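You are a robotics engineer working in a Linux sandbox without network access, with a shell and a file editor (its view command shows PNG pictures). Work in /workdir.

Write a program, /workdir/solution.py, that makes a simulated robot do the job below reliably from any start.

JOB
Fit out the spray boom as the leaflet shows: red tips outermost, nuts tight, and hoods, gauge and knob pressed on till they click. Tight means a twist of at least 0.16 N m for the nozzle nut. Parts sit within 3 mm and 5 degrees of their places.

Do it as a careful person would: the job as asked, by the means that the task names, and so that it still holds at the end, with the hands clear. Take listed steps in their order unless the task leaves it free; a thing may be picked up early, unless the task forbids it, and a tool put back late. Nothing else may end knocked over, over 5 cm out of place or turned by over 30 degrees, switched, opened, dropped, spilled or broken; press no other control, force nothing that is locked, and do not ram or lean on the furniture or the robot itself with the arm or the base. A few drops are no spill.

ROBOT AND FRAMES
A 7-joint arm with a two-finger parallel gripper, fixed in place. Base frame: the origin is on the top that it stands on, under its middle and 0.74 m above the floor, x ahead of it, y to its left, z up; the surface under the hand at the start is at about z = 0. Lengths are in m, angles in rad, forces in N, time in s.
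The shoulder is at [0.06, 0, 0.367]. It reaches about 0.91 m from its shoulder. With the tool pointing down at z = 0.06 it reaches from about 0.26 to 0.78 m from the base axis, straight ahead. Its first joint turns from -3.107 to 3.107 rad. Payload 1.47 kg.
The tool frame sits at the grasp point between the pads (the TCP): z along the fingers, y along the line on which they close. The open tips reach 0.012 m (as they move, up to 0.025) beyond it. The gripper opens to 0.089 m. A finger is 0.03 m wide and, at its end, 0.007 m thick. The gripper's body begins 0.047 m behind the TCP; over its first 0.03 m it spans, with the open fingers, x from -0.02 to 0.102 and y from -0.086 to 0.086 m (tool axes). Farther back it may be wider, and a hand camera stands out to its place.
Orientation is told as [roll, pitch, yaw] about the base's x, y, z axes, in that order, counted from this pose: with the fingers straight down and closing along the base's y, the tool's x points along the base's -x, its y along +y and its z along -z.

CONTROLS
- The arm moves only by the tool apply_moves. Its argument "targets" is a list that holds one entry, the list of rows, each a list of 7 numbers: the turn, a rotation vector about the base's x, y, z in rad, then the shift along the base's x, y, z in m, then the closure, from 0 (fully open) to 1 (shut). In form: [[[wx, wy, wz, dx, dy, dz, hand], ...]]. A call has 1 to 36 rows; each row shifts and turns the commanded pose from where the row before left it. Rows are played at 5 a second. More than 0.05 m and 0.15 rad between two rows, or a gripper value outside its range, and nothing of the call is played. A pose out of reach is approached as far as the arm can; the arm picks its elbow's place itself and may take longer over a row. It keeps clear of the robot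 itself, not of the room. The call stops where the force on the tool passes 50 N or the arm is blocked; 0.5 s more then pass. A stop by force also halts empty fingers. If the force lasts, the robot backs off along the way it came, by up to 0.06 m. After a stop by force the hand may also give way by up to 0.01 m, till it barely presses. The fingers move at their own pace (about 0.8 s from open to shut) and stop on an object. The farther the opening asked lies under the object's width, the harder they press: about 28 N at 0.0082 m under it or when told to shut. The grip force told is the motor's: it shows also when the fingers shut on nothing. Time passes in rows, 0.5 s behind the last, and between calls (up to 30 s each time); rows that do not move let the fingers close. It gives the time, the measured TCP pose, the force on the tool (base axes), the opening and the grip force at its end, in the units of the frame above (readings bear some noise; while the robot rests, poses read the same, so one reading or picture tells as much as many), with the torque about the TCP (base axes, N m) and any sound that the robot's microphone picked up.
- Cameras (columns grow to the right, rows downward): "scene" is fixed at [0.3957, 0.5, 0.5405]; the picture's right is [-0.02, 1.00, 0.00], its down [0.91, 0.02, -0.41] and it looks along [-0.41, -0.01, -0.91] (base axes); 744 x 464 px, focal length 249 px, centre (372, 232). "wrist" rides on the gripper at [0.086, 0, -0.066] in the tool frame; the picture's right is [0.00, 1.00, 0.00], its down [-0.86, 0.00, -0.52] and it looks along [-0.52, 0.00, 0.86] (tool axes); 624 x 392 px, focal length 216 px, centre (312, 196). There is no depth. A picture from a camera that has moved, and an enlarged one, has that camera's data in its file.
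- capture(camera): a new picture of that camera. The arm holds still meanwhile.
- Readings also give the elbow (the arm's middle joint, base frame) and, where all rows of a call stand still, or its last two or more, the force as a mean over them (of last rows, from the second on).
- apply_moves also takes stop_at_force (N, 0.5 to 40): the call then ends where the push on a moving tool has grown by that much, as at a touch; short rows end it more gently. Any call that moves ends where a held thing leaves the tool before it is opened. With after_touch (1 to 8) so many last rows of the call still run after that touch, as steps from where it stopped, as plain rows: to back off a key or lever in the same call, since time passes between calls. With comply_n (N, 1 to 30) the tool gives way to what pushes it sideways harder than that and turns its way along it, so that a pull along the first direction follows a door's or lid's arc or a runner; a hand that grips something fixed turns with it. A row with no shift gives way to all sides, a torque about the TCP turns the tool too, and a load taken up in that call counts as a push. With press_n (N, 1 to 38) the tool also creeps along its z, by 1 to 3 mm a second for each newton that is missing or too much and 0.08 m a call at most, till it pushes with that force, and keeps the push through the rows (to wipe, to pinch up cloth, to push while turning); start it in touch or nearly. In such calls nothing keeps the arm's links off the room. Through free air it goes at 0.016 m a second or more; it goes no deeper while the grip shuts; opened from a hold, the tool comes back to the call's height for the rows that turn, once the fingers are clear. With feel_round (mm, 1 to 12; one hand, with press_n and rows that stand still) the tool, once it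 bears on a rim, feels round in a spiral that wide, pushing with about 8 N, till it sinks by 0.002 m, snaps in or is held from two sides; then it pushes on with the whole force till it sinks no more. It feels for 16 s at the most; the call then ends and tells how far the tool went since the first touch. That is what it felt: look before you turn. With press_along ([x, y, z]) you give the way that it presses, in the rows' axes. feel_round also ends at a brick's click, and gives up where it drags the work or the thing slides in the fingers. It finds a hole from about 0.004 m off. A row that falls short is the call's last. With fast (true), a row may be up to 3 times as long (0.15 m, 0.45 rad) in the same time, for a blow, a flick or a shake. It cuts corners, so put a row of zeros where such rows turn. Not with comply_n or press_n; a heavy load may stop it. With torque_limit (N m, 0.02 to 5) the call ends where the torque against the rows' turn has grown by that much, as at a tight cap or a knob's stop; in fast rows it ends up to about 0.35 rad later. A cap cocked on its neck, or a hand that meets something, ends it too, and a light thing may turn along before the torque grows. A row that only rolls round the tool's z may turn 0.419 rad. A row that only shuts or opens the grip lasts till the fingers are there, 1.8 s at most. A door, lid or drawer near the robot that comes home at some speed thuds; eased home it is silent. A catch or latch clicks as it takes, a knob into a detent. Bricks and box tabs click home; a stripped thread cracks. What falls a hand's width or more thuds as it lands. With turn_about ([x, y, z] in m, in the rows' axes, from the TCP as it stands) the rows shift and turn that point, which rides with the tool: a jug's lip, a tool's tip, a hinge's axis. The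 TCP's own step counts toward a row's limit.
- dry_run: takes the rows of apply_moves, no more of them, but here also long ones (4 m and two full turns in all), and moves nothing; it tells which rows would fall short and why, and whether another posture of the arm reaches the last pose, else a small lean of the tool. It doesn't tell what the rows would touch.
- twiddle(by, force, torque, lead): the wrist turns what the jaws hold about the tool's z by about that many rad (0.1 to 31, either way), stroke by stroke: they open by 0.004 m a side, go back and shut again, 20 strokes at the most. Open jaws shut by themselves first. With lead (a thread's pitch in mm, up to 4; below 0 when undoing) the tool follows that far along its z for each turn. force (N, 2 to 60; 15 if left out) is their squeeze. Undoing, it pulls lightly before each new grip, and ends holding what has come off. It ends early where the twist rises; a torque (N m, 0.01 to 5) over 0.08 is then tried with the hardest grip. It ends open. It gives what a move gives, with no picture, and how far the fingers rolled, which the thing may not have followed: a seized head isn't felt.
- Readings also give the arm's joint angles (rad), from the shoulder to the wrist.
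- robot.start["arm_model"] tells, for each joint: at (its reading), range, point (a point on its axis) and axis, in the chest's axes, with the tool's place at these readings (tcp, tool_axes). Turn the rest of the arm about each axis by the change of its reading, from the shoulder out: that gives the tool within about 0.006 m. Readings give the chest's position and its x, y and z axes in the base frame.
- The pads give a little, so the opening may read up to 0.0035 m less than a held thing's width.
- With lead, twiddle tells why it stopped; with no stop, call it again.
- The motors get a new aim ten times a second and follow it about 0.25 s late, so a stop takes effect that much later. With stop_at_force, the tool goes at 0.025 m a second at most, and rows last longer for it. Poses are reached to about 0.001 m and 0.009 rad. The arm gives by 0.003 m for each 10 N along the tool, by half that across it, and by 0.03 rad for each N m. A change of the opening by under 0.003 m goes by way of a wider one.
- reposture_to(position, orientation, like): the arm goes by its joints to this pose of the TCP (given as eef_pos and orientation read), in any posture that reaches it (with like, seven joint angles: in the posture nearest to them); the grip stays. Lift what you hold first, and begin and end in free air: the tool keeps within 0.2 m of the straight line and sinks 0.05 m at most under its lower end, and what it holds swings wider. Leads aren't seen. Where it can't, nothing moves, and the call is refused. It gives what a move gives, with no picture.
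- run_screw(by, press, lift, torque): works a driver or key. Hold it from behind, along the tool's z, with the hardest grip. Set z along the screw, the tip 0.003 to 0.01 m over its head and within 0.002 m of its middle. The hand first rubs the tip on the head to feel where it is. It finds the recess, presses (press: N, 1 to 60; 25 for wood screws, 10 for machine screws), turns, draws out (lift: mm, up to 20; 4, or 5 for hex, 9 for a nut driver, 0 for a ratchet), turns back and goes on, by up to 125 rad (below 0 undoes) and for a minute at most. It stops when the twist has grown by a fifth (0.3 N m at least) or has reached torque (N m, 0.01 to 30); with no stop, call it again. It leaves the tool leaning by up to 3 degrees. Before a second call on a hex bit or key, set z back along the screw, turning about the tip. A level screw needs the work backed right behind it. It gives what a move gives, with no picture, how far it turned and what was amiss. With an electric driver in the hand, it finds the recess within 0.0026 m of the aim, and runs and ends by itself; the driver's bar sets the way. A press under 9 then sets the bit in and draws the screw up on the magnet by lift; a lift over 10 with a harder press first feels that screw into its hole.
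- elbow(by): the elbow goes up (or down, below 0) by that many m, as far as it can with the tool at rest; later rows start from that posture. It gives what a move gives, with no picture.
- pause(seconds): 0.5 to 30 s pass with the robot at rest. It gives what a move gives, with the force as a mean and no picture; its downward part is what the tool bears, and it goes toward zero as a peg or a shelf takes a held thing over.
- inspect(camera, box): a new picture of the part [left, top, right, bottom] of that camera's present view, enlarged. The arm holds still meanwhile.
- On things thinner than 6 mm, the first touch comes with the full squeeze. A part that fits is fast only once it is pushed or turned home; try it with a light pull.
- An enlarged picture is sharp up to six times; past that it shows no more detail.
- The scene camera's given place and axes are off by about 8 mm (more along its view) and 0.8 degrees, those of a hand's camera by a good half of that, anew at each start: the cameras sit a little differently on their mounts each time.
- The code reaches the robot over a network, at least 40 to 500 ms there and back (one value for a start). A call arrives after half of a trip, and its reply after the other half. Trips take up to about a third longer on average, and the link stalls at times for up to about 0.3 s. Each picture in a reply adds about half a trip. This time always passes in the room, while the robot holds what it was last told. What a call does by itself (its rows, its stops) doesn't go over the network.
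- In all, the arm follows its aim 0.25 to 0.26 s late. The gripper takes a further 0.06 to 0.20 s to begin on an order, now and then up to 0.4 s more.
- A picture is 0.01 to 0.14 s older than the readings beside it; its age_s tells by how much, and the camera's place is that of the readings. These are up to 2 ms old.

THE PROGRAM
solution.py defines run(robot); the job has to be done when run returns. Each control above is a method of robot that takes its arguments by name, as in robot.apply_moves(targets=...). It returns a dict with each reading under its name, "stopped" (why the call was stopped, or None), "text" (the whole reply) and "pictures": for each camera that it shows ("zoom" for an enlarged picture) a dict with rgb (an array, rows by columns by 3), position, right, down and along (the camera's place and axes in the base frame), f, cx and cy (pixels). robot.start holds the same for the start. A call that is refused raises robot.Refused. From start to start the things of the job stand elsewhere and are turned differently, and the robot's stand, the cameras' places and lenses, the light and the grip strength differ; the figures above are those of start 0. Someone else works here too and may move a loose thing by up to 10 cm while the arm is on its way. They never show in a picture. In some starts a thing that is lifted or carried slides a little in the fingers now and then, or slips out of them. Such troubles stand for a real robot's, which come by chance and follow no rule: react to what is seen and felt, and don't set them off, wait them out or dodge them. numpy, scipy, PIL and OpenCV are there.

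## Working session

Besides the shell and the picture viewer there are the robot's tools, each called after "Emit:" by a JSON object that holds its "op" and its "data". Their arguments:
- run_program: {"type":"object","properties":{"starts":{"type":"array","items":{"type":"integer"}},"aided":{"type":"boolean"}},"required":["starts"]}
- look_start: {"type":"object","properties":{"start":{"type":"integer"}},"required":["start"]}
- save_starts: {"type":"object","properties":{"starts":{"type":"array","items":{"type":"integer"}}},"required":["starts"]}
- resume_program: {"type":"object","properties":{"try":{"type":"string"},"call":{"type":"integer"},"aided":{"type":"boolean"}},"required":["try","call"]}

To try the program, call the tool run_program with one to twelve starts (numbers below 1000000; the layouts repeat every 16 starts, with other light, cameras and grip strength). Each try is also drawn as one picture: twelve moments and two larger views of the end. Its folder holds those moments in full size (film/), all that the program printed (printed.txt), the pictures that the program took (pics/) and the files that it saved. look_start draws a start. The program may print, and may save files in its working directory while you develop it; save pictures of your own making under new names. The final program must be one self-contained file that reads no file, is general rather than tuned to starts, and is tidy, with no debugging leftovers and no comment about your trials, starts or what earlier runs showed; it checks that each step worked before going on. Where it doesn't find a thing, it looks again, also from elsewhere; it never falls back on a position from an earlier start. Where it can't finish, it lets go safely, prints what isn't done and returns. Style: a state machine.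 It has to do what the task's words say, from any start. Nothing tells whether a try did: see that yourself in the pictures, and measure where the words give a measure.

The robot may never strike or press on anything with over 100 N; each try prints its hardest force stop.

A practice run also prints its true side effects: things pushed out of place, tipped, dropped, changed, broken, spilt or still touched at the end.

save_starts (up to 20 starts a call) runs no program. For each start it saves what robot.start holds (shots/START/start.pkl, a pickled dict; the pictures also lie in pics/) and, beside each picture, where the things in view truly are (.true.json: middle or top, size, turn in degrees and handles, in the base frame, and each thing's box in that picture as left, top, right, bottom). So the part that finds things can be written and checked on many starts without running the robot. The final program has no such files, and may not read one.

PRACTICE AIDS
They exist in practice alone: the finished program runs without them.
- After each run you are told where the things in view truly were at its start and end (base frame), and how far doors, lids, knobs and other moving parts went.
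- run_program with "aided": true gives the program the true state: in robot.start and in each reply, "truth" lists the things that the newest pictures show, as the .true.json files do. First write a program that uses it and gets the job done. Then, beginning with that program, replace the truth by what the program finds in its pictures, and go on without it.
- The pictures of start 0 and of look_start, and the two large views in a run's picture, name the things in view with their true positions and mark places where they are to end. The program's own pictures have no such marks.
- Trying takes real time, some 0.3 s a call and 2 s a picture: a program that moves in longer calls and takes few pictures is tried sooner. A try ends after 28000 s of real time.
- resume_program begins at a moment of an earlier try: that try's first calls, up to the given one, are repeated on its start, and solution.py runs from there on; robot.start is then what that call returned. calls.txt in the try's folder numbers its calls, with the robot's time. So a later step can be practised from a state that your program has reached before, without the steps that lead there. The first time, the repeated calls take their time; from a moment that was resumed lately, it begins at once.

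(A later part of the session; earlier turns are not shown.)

```bash
cd /workdir && ls && wc -l src/*.py
```

```text
__pycache__
dev
pics
runs
shots
solution.py
src
src_v1
src_v2
start0
v
  107 src/a_head.py
  229 src/b_world.py
  191 src/c_arm.py
  165 src/d_eye.py
  104 src/e_find.py
  113 src/f_fit.py
  128 src/g_move.py
  160 src/h_scout.py
  208 src/i_plan.py
  396 src/j_job.py
 1801 total
```

```bash
cd /workdir && cat src/a_head.py src/b_world.py src/c_arm.py
```

```text
"""Fit out the spray boom: strainers, tips, nuts, hoods, gauge and knob, in the leaflet's order.

The hand camera is calibrated on the holes of the parts rack, the bench is surveyed, and each part
then runs through a state machine: choose, examine, pick, carry, fit, check.
"""
from dataclasses import dataclass, field
from functools import cache
from heapq import heappop, heappush
from itertools import islice, product

import cv2
import numpy as np
from scipy.optimize import least_squares
from scipy.spatial.transform import Rotation as Rot

MM = 0.001
UP = np.array([0.0, 0.0, 1.0])
TOOL_DOWN = np.diag([-1.0, 1.0, -1.0])


# ---------------------------------------------------------------- geometry

def unit(v):
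    return v / np.linalg.norm(v, axis=-1, keepdims=True)


def wrap(angle):
    return (angle + np.pi) % (2 * np.pi) - np.pi


def level(bearing):
    return np.array([np.cos(bearing), np.sin(bearing), 0.0])


def turn(axis, angle):
    return Rot.from_rotvec(np.asarray(axis, float) * angle).as_matrix()


def angle_between(a, b):
    return np.arccos(np.clip(a @ b, -1, 1))


def across(axis):
    """Two unit vectors square to the axis and to each other; the first is level."""
    first = np.cross(UP, axis)
    first = unit(first) if np.linalg.norm(first) > 1e-6 else np.array([1.0, 0.0, 0.0])
    return first, np.cross(axis, first)


def tool_axes(orientation):
    return Rot.from_euler("xyz", orientation).as_matrix() @ TOOL_DOWN


@dataclass
class Pose:
    """A frame: its origin and its axes as columns."""
    p: np.ndarray
    R: np.ndarray

    @staticmethod
    def on_table(x, y, yaw):
        return Pose(np.array([x, y, 0.0]), turn(UP, yaw))

    @property
    def yaw(self):
        return np.arctan2(self.R[1, 0], self.R[0, 0])

    def out(self, points):
        return np.asarray(points) @ self.R.T + self.p

    def into(self, points):
        return (np.asarray(points) - self.p) @ self.R

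    def shifted(self, by):
        return Pose(self.p + by, self.R)


def boxes(*rows):
    """Boxes from rows of x0, x1, y0, y1, z0, z1 in mm, as an array [box, low or high, axis]."""
    return np.sort(np.array(rows, float).reshape(-1, 3, 2), axis=2).transpose(0, 2, 1) * MM


def box_corners(box):
    return np.array([[x, y, z] for x in box[:, 0] for y in box[:, 1] for z in box[:, 2]])


def box_distance(points, solid):
    """Signed distance of each point from the nearest of the boxes."""
    gap = np.maximum(solid[:, 0] - points[:, None], points[:, None] - solid[:, 1])
    return (np.linalg.norm(np.maximum(gap, 0), axis=2) + np.minimum(gap.max(2), 0)).min(1)


def boxes_hide(eye, points, solid, margin):
    """For each point, whether its line to the eye passes through one of the boxes."""
    slowness = 1 / (points - eye + 1e-12)
    hidden = np.zeros(len(points), bool)
    for low, high in solid:
        first, second = (low - margin - eye) * slowness, (high + margin - eye) * slowness
        hidden |= np.minimum(first, second).max(1).clip(min=0) < np.maximum(first, second).min(1).clip(max=1)
    return hidden


def box_skin(box, pitch):
    """Points on the faces of a box."""
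    ticks = [np.linspace(a, b, int(np.ceil((b - a) / pitch)) + 1) for a, b in box.T]
    grid = np.stack(np.meshgrid(*ticks), -1).reshape(-1, 3)
    return grid[(np.isclose(grid, box[0]) | np.isclose(grid, box[1])).any(1)]


# ---------------------------------------------------------------- the things of the job

class Shape:
    """A round thing, given in mm. Heights run along its axis from its foot.

    sections: cone sections, each as foot height, foot radius, top height, top radius
    rims: circles that show as edges, each as height, radius
    roughness: how far its true edges may lie from these
    """

    def __init__(self, sections, rims, roughness=0.3):
        self.sections, self.rims, self.roughness = np.array(sections) * MM, np.array(rims) * MM, roughness * MM
        self.rings = self.sections.reshape(-1, 2)
        self.height, self.radius = self.rings.max(0)
        self.span = np.hypot(self.height / 2, self.radius)

    def resting_height(self, tilt):
        """Height of its middle over a flat surface that it touches."""
        along, radius = self.rings.T
        return np.max(radius * abs(np.sin(tilt)) - (along - self.height / 2) * np.cos(tilt))


class Kind(Shape):
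    """A kind of part, fitted by "push", "screw" or "snap".

    bands: where it can be gripped, each as two heights and the diameter; only the first serves for fitting
    rim, home: its foot's height over the table when it catches on its seat's rim, and when it is fitted
    tilts: the tilts in degrees at which it may be found besides upright; the first is lying on its side
    """

    def __init__(self, name, colour, count, fitting, bands, rim, home, tilts, **shape):
        super().__init__(**shape)
        self.name, self.colour, self.count, self.fitting, self.tilts = name, colour, count, fitting, np.radians(tilts)
        self.bands, self.rim, self.home = np.array(bands) * MM, rim * MM, home * MM


TIP = dict(bands=[(7.7, 16.8, 12)], rim=72, home=66.7, tilts=(104, 25, 49, 76, 150, 180),
           sections=[(0, 3.1, 5.5, 3.1), (5.5, 8.15, 7.7, 8.15), (7.7, 6, 16.8, 6), (16.8, 6, 20, 4.15)],
           rims=[(0, 3.1), (5.5, 8.15), (7.7, 8.15), (20, 4.15), (20, 1.8)])
RED_TIP = Kind("red tip", "red", 2, "push", **TIP)
BLUE_TIP = Kind("blue tip", "blue", 2, "push", **TIP)
STRAINER = Kind("strainer", "white", 4, "push", bands=[(20.2, 25, 16.6), (1, 18, 11.2)], rim=67, home=47,
                tilts=(82, 20, 40, 60, 110, 180),
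                sections=[(0, 5.6, 20.5, 5.6), (20.5, 8.4, 24.3, 8.35), (24.3, 8.35, 25, 7.5)],
                rims=[(0, 5.6), (20.5, 8.4), (24.3, 8.35), (24.2, 3.7)])
NUT = Kind("nut", "yellow", 4, "screw", bands=[(2, 20, 28)], rim=67, home=57.5,
           tilts=(90, 28, 60, 120, 152, 180), roughness=0.45,
           sections=[(0, 14.2, 20.2, 13.8), (20.2, 13.8, 21, 12.8)],
           rims=[(0, 10.4), (0, 14.2), (20.2, 13.8), (20.3, 6.25)])
HOOD = Kind("hood", "green", 4, "snap", bands=[(40, 49.7, 56), (0, 12, 38)], rim=51, home=43,
            tilts=(77, 18, 40, 60, 100, 165, 180), roughness=0.45,
            sections=[(0, 18.8, 12, 19), (12, 19, 40, 27.9), (40, 27.9, 49.7, 27.9)],
            rims=[(0, 15.8), (0, 18.8), (49.7, 27.9), (49.7, 25.6)])
GAUGE = Kind("gauge", "white", 1, "snap", bands=[(20, 35, 41.6)], rim=56.5, home=46,
             tilts=(90, 25, 50, 70, 115, 160, 180), roughness=0.45,
             sections=[(0, 4.6, 10, 4.6), (10, 7.5, 18.9, 7.5), (18.9, 20.6, 36, 21)],
             rims=[(0, 4.6), (18.9, 20.6), (35.7, 21), (36.1, 18.7), (36.1, 1.3)])
KNOB = Kind("knob", "red", 1, "snap", bands=[(12, 20, 36.5), (0, 12, 17)], rim=64.5, home=55,
            tilts=(52, 25, 90, 155, 180), roughness=0.7,
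            sections=[(0, 8.5, 12, 8.5), (12, 18.2, 20, 18.2)],
            rims=[(0, 4.6), (0, 8.5), (12, 18.2), (20, 18.2), (20.6, 3.9)])
KINDS = (STRAINER, RED_TIP, BLUE_TIP, NUT, HOOD, GAUGE, KNOB)

# The posts that take the parts; their feet are at the same height.
POST_FOOT = 0.041
SPIGOT = Shape([(0, 15.55, 10, 15.55), (10, 9.9, 24, 9.9), (24, 9.9, 26, 9)], [(26, 9), (26, 6.8), (8, 15.6)])
SOCKET = Shape([(0, 9.4, 15.4, 9.4)], [(15.2, 9.4), (14.9, 4.9)])
SPINDLE = Shape([(0, 9, 13.7, 9), (13.7, 4, 23, 3.8)], [(22.5, 3.85), (13.7, 4), (13.7, 9)])

# The boom's frame: origin on the table under the tee, x along the branch, y along the pipe.
NOZZLES = (-210, -70, 70, 210)
SEATS = {**{f"nozzle {n + 1}": (SPIGOT, 0, y) for n, y in enumerate(NOZZLES)},
         "tee": (SOCKET, 0, 0), "tap": (SPINDLE, 80, 0)}
RACK_HOLES = np.array([[-115, 52 * n, 12.7] for n in range(-4, 5)]) * MM
RACK_BORES = np.array([7.8] * 4 + [10.3] + [12.3] * 4) * MM
PLANKS = boxes((-133, -97, -235, 235, 0, 12), (-36, 36, -260, 260, 0, 12), (36, 160, -30, 30, 0, 12),
               *[(36, 80, 225 * s, 260 * s, 0, 12) for s in (-1, 1)])
STOPS = boxes((-31, -17, -14, 14, 12, 30), (145, 160, -20, 20, 12, 34),
              *[(-28, 70, 240 * s, 255 * s, 12, 45) for s in (-1, 1)],
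              *[(17 * r, 31 * r, 192 * s, 228 * s, 12, 30) for r in (-1, 1) for s in (-1, 1)])
PIPE = boxes((-10, 10, -240, 240, 12, 37), *[(-18, 18, y - 18, y + 18, 12, 41) for y in NOZZLES])
BRASS = boxes((-15, 15, -15, 15, 12, 44), (15, 145, -8, 8, 12, 36), (62, 98, -14, 14, 12, 42))
WOOD, METAL = np.concatenate([PLANKS, STOPS]), np.concatenate([PIPE, BRASS])
TABLE = boxes((-435, 440, -690, 690, -100, 100))
BACK_WALL = boxes((450, 600, -900, 900, 0, 1200))
LEAFLET_ZONE = boxes((160, 400, -400, 400, 0, 140), (230, 400, -400, 400, 0, 270))

# The leaflet's frame: origin at the middle of its lower edge, x backward, y along that edge.
LEAFLET_LEAN = np.radians(25)
LEAFLET_SHEET = boxes((0, 60, -214, 214, 0, 294))
LEAFLET_PROP = boxes((60, 190, -214, 214, 0, 130), (120, 190, -214, 214, 0, 250))

# The robot's own stand, in the base frame: plate, pedestal, mast and the arm's foot.
STAND = boxes((-147, 135, -128, 235, 66, 100), (-110, 110, -110, 110, 0, 70),
              (-145, -70, 130, 205, 100, 1200), (-5, 125, -65, 65, 100, 115), (8, 112, -52, 52, 100, 300))


@dataclass(eq=False)
class Part:
    kind: Shape
    middle: np.ndarray
    axis: np.ndarray = field(default_factory=UP.copy)
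    seat: str = None        # where it has been fitted
    measured: bool = False  # whether its pose comes from close pictures
    failures: int = 0

    def become(self, other, measured=True):
        self.kind, self.middle, self.axis, self.measured = other.kind, other.middle, other.axis, measured

    def out_of(self, frame):
        return Part(self.kind, frame.out(self.middle), frame.R @ self.axis)

    def within(self, frame):
        return Part(self.kind, frame.into(self.middle), self.axis @ frame.R)

    @property
    def tilt(self):
        return angle_between(self.axis, UP)

    def shifted(self, by):
        return Part(self.kind, self.middle + by, self.axis)

    def at(self, height):
        return self.middle + (height - self.kind.height / 2) * self.axis

    def distance(self, points):
        return round_distance(points, self.at(0), self.axis, self.kind.sections)

    def skin(self):
        return ring_points(self.at(0), self.axis, self.kind.rings).reshape(-1, 3)


def ring_points(foot, axis, rings, count=16):
    """Points on circles round an axis, as [circle, point, xyz]."""
    angles = np.linspace(0, 2 * np.pi, count, endpoint=False)[:, None]
    first, second = across(axis)
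    circle = np.cos(angles) * first + np.sin(angles) * second
    return foot + rings[:, :1, None] * axis + rings[:, 1:, None] * circle


def round_distance(points, foot, axis, sections):
    """Signed distance of each point from a stack of cone sections."""
    height = ((points - foot) @ axis)[:, None]
    out = np.linalg.norm(points - foot - height * axis, axis=1, keepdims=True)
    z0, r0, z1, r1 = sections.T
    radial = out - (r0 + (r1 - r0) * np.clip((height - z0) / (z1 - z0), 0, 1))
    axial = np.maximum(z0 - height, height - z1)
    return (np.hypot(np.maximum(radial, 0), np.maximum(axial, 0)) + np.minimum(np.maximum(radial, axial), 0)).min(1)


class Bench:
    """What is known to stand on the table."""

    def __init__(self):
        self.boom = None
        self.leaflet = None
        self.parts = []

    def place_boom(self, frame):
        self.boom = frame
        self.parts = self.loose() + [Part(post, frame.out([x * MM, y * MM, POST_FOOT + post.height / 2]), seat=name)
                                     for name, (post, x, y) in SEATS.items()]

    def stack(self, seat):
        """A seat's post and the parts on it, in the order of their fitting."""
        return [p for p in self.parts if p.seat == seat]

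    def seat(self, name, height=0.0):
        return np.array([*self.stack(name)[0].middle[:2], height])

    def shift_seat(self, name, by):
        for part in self.stack(name):
            part.middle = part.middle + by * [1, 1, 0]

    def loose(self, kind=None):
        return [p for p in self.parts if p.seat is None and kind in (None, p.kind)]

    def sheet(self):
        return Pose(self.leaflet.p, self.leaflet.R @ turn([0, 1, 0], LEAFLET_LEAN))

    def blocks(self, wood=True):
        """The angular things, as pairs of a frame and boxes in it."""
        blocks = [(Pose(np.zeros(3), np.eye(3)), STAND)]
        if self.boom:
            blocks.append((self.boom, np.concatenate([METAL, BACK_WALL] + [WOOD] * wood)))
            blocks += ([(self.sheet(), LEAFLET_SHEET), (self.leaflet, LEAFLET_PROP)] if self.leaflet
                       else [(self.boom, LEAFLET_ZONE)])
        return blocks

    def distance(self, points, without=(), horizon=0.06):
        """Distance of each point from the nearest thing on the table, up to the horizon."""
        nearest = np.full(len(points), horizon)
        for frame, solid in self.blocks():
            inside = frame.into(points)
            near = solid[((solid[:, 0] < inside.max(0) + horizon) & (solid[:, 1] > inside.min(0) - horizon)).all(1)]
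            if len(near):
                nearest = np.minimum(nearest, box_distance(inside, near))
        low, high = points.min(0), points.max(0)
        for part in self.parts:
            if part not in without and np.maximum(low - part.middle, part.middle - high).max() < horizon + part.kind.span:
                nearest = np.minimum(nearest, part.distance(points))
        return nearest

    def hides(self, eye, points, without=(), margin=0.0, wood=True):
        """For each point, whether something stands between it and the eye."""
        hidden = np.zeros(len(points), bool)
        for frame, solid in self.blocks(wood):
            hidden |= boxes_hide(frame.into(eye), frame.into(points), solid, margin)
        rays, lengths = unit(points - eye), np.linalg.norm(points - eye, axis=1)
        for part in self.parts:
            abreast = rays @ (part.middle - eye)
            near = ~hidden & (np.sum((part.middle - eye) ** 2) - abreast ** 2 < (part.kind.span + margin) ** 2)
            if near.any() and part not in without:
                reach = np.minimum(abreast[near] + np.linspace(-1, 1, 13)[:, None] * part.kind.span, lengths[near])
                sight = eye + rays[near] * reach[..., None]
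                hidden[near] = part.distance(sight.reshape(-1, 3)).reshape(reach.shape).min(0) < margin
        return hidden

    def on_table(self, points):
        return box_distance(self.boom.into(points), TABLE) < 0

    def floors(self, part):
        """The heights at which a loose part may be borne where it is."""
        heights = np.arange(0.006, 0.046, 0.006)
        column = self.boom.into(part.middle * [1, 1, 0] + np.outer(heights - MM, UP))
        widened = np.concatenate([WOOD, METAL]) + np.outer([-1, 1], [1, 1, 0]) * part.kind.span
        return [0.0, *heights[box_distance(column, widened) < 0]]


# ---------------------------------------------------------------- hand and arm

OPEN_GAP = 0.0888
ROW_DIGITS = 4      # the robot rounds each row to so many decimals
PAD_HALF_WIDTH = 0.015
HAND_BODY = boxes((-22, 22, -52, 52, -78, -47), (-28, 28, -52, 52, -90, -78), (-38, 38, -55, 52, -180, -90),
                  (-58, -30, -20, 20, -118, -77), (72, 109, -19, 19, -93, -56), (38, 80, -8, 8, -125, -85))


class Unable(Exception):
    """A step cannot be done the way it was tried."""


class Slipped(Exception):
    """The held part has left the fingers."""


def finger_reach(gap):
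    """How far the finger ends stand beyond the TCP; they swing on 55 mm links."""
    return np.sqrt(0.055 ** 2 - (gap / 2 - 0.009) ** 2) - 0.030


def finger_boxes(gap):
    """Both fingers in the tool frame: two ends, two middles, then the knuckles."""
    y, z = gap / 2 / MM, finger_reach(gap) / MM
    outline = [(15.5, 0, 7, 0, 15), (16, 0, 13, 15, 37), (19, 2, 23, 37, 72), (13, 23, 37, 50, 72), (7, 20, 47, 60, 90)]
    return boxes(*[(-x, x, side * (y + y0), side * (y + y1), z - z0, z - z1)
                   for x, y0, y1, z0, z1 in outline for side in (-1, 1)])


class Kinematics:
    """Forward and inverse kinematics from the model that the robot reports."""

    def __init__(self, start):
        model = start["arm_model"]
        chest = np.array(start["chest position"])
        self.at = np.array(model["at"])
        self.low, self.high = np.array(model["range"]).T
        self.points = np.array(model["point"]) + chest
        self.axes = unit(np.array(model["axis"]))
        self.tcp = np.array(model["tcp"]) + chest
        self.tool = tool_axes(start["orientation"])

    def forward(self, q):
        """Tool positions, tool axes, joint points and joint axes for rows of joint angles."""
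        turned, shift = np.tile(np.eye(3), (len(q), 1, 1)), np.zeros((len(q), 3))
        points, axes = [], []
        for j in range(7):
            points.append(turned @ self.points[j] + shift)
            axes.append(turned @ self.axes[j])
            turned = turned @ Rot.from_rotvec(np.outer(q[:, j] - self.at[j], self.axes[j])).as_matrix()
            shift = points[-1] - turned @ self.points[j]
        return turned @ self.tcp + shift, turned @ self.tool, np.stack(points, 1), np.stack(axes, 1)

    def solve(self, poses, seed=None):
        """Elbow-up joint angles for tool poses, and which of the poses they reach."""
        p, R = np.array([pose.p for pose in poses]), np.array([pose.R for pose in poses])
        q = self.first_guess(p, R) if seed is None else np.tile(seed, (len(p), 1))
        for step in range(24):
            tcp, tool, points, axes = self.forward(q)
            miss = np.hstack([p - tcp, 0.3 * Rot.from_matrix(R @ tool.transpose(0, 2, 1)).as_rotvec()])
            Jt = np.concatenate([np.cross(axes, tcp[:, None] - points), 0.3 * axes], 2)
            J = Jt.transpose(0, 2, 1)
            pull = -q * [0, 0, 0.5, 0, 0.1, 0, 0] * (step < 16)
            rest = miss[..., None] - J @ pull[..., None]
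            change = pull + (Jt @ np.linalg.solve(J @ Jt + 1e-4 * np.eye(6), rest))[..., 0]
            q += change / np.maximum(1, abs(change).max(1, keepdims=True) / 0.4)
        if seed is None:
            q[:, 6] = wrap(q[:, 6])
        margin = np.array([0.1, 0.1, 0.1, 0.08, 0.1, 0.1, 0.15])
        inside = ((q > self.low + margin) & (q < self.high - margin)).all(1) & (q[:, 3] > 0.62)
        return q, inside & (np.linalg.norm(miss, axis=1) < 0.001)

    def first_guess(self, p, R):
        wrist = p - 0.247 * R[:, :, 2] - self.points[0]
        out = np.hypot(wrist[:, 0], wrist[:, 1])
        q = np.zeros((len(p), 7))
        q[:, 0] = np.arctan2(wrist[:, 1], wrist[:, 0])
        q[:, 1] = np.interp(out, [0.15, 0.35, 0.75], [0.0, 0.1, 1.2])
        q[:, 3] = np.interp(out, [0.15, 0.35, 0.75], [2.9, 2.6, 1.0])
        q[:, 5] = np.pi - q[:, 1] - q[:, 3]
        q[:, 6] = wrap(q[:, 0] - np.arctan2(R[:, 1, 0] + R[:, 0, 1], R[:, 0, 0] - R[:, 1, 1]))
        return q

    def links(self, q):
        """Points along the middle of the hand, of wrist and forearm, and of shoulder and upper arm."""
        tcp, tool, points, axes = (value[0] for value in self.forward(q[None]))
        hand = Pose(tcp, tool).out([(0, 0, -0.02), (0, 0, -0.08), (0, 0, -0.14), (0.065, 0, -0.08)])
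        forearm = np.vstack([tcp - np.outer([0.2, 0.25], tool[:, 2]),
                             points[4] - np.outer([0, 0.06, 0.12, 0.2, 0.3], axes[4])])
        upper_arm = np.vstack([points[1] - np.outer([0.06], UP), np.linspace(points[1], points[3], 6)])
        return hand, forearm, upper_arm


class Arm:
    """The robot's controls, with the commanded pose, the grip and the sounds kept track of."""

    def __init__(self, robot):
        self.robot = robot
        self.holding = None     # width of the thing in the fingers
        self.sounds = ""
        self.note(robot.start)
        self.aim = self.pose
        self.asked_gap = self.gap

    def note(self, reply):
        self.reply = reply
        self.pose = Pose(np.array(reply["eef_pos"], float), tool_axes(reply["orientation"]))
        self.joints = np.array(reply["joint angles"], float)
        self.gap = reply["finger_gap"]
        self.sounds += str(reply.get("heard", ""))

    def check_hold(self):
        if self.holding and self.gap < max(self.holding - 0.0045, self.asked_gap + 0.001):
            self.holding = None
            self.aim = self.pose
            raise Slipped()

    def play(self, rows, **options):
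        closure = float(np.clip(1 - self.asked_gap / OPEN_GAP, 0, 1))
        self.note(self.robot.apply_moves(targets=[[[*map(float, row), closure] for row in rows]], **options))

    def line(self, goal, step=0.015, touch=None):
        """Move straight to a pose. With touch (N), stop at such a push and tell whether there was one."""
        start, shift = self.aim, (goal.p - self.aim.p).round(ROW_DIGITS)
        spin = Rot.from_matrix(goal.R @ start.R.T).as_rotvec().round(ROW_DIGITS)
        count = int(np.clip(np.ceil(max(np.linalg.norm(shift) / step, np.linalg.norm(spin) / 0.1)), 1, 34))
        rows = list(np.diff(np.linspace(0, np.r_[spin, shift], count + 1).round(ROW_DIGITS), axis=0))
        if touch:
            self.play(rows, stop_at_force=touch)
        else:
            self.play(rows + [np.zeros(6)] * int(np.linalg.norm(shift) > 0.004))
        stopped = bool(self.reply["stopped"])
        share = (self.pose.p - start.p) @ shift / (shift @ shift + 1e-12) if stopped else 1
        self.aim = Pose(start.p + share * shift, Rot.from_rotvec(share * spin).as_matrix() @ start.R)
        self.check_hold()
        if (stopped and not touch) or np.linalg.norm(self.pose.p - self.aim.p) > 0.012:
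            self.aim = self.pose
            raise Unable(f"the arm did not get there ({self.reply['stopped']})")
        return stopped

    def settle(self, goal, within, tries=6):
        """Ask for a pose again till it is met closely: each order is followed with a small error of its own."""
        for _ in range(tries):
            miss = goal.p - self.pose.p
            if np.linalg.norm(miss) < within:
                return
            self.line(goal.shifted(0.5 * (miss + self.aim.p - goal.p)))

    def grip(self, gap):
        self.asked_gap = float(np.clip(gap, 0, OPEN_GAP))
        self.play([np.zeros(6)] * 2)

    def let_go(self, gap):
        self.holding = None
        self.grip(gap)

    def swing(self, goal, joints):
        """Go to a pose by the joints; tells whether the robot took the order."""
        orientation = Rot.from_matrix(goal.R @ TOOL_DOWN).as_euler("xyz")
        try:
            self.note(self.robot.reposture_to(position=goal.p.tolist(), orientation=orientation.tolist(),
                                              like=joints.tolist()))
        except self.robot.Refused:
            DEBUG("refused", self.joints, joints)
            return False
        arrived = not self.reply["stopped"] and np.linalg.norm(self.pose.p - goal.p) < 0.008
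        self.aim = goal if arrived else self.pose
        self.check_hold()
        if not arrived:
            raise Unable(f"the arm was stopped on its way ({self.reply['stopped']})")
        return True

    def can_follow(self, *goals):
        """Whether straight moves through these poses are in reach from here."""
        rows, last = [], self.aim
        for goal in goals:
            rows.append([*Rot.from_matrix(goal.R @ last.R.T).as_rotvec().tolist(), *(goal.p - last.p).tolist(),
                         float(1 - self.asked_gap / OPEN_GAP)])
            last = goal
        return "would fall short" not in self.robot.dry_run(targets=[rows])["text"]

    def screw(self, angle, torque, pitch):
        """Turn what is between the fingers; tells whether the torque was reached."""
        self.holding = None
        self.note(self.robot.twiddle(by=angle, torque=torque, lead=pitch))
        self.aim, self.asked_gap = self.pose, self.gap
        DEBUG("screw", self.reply["fingers rolled"], self.pose.p)
        return "torque asked" in (self.reply["stopped"] or "")
```

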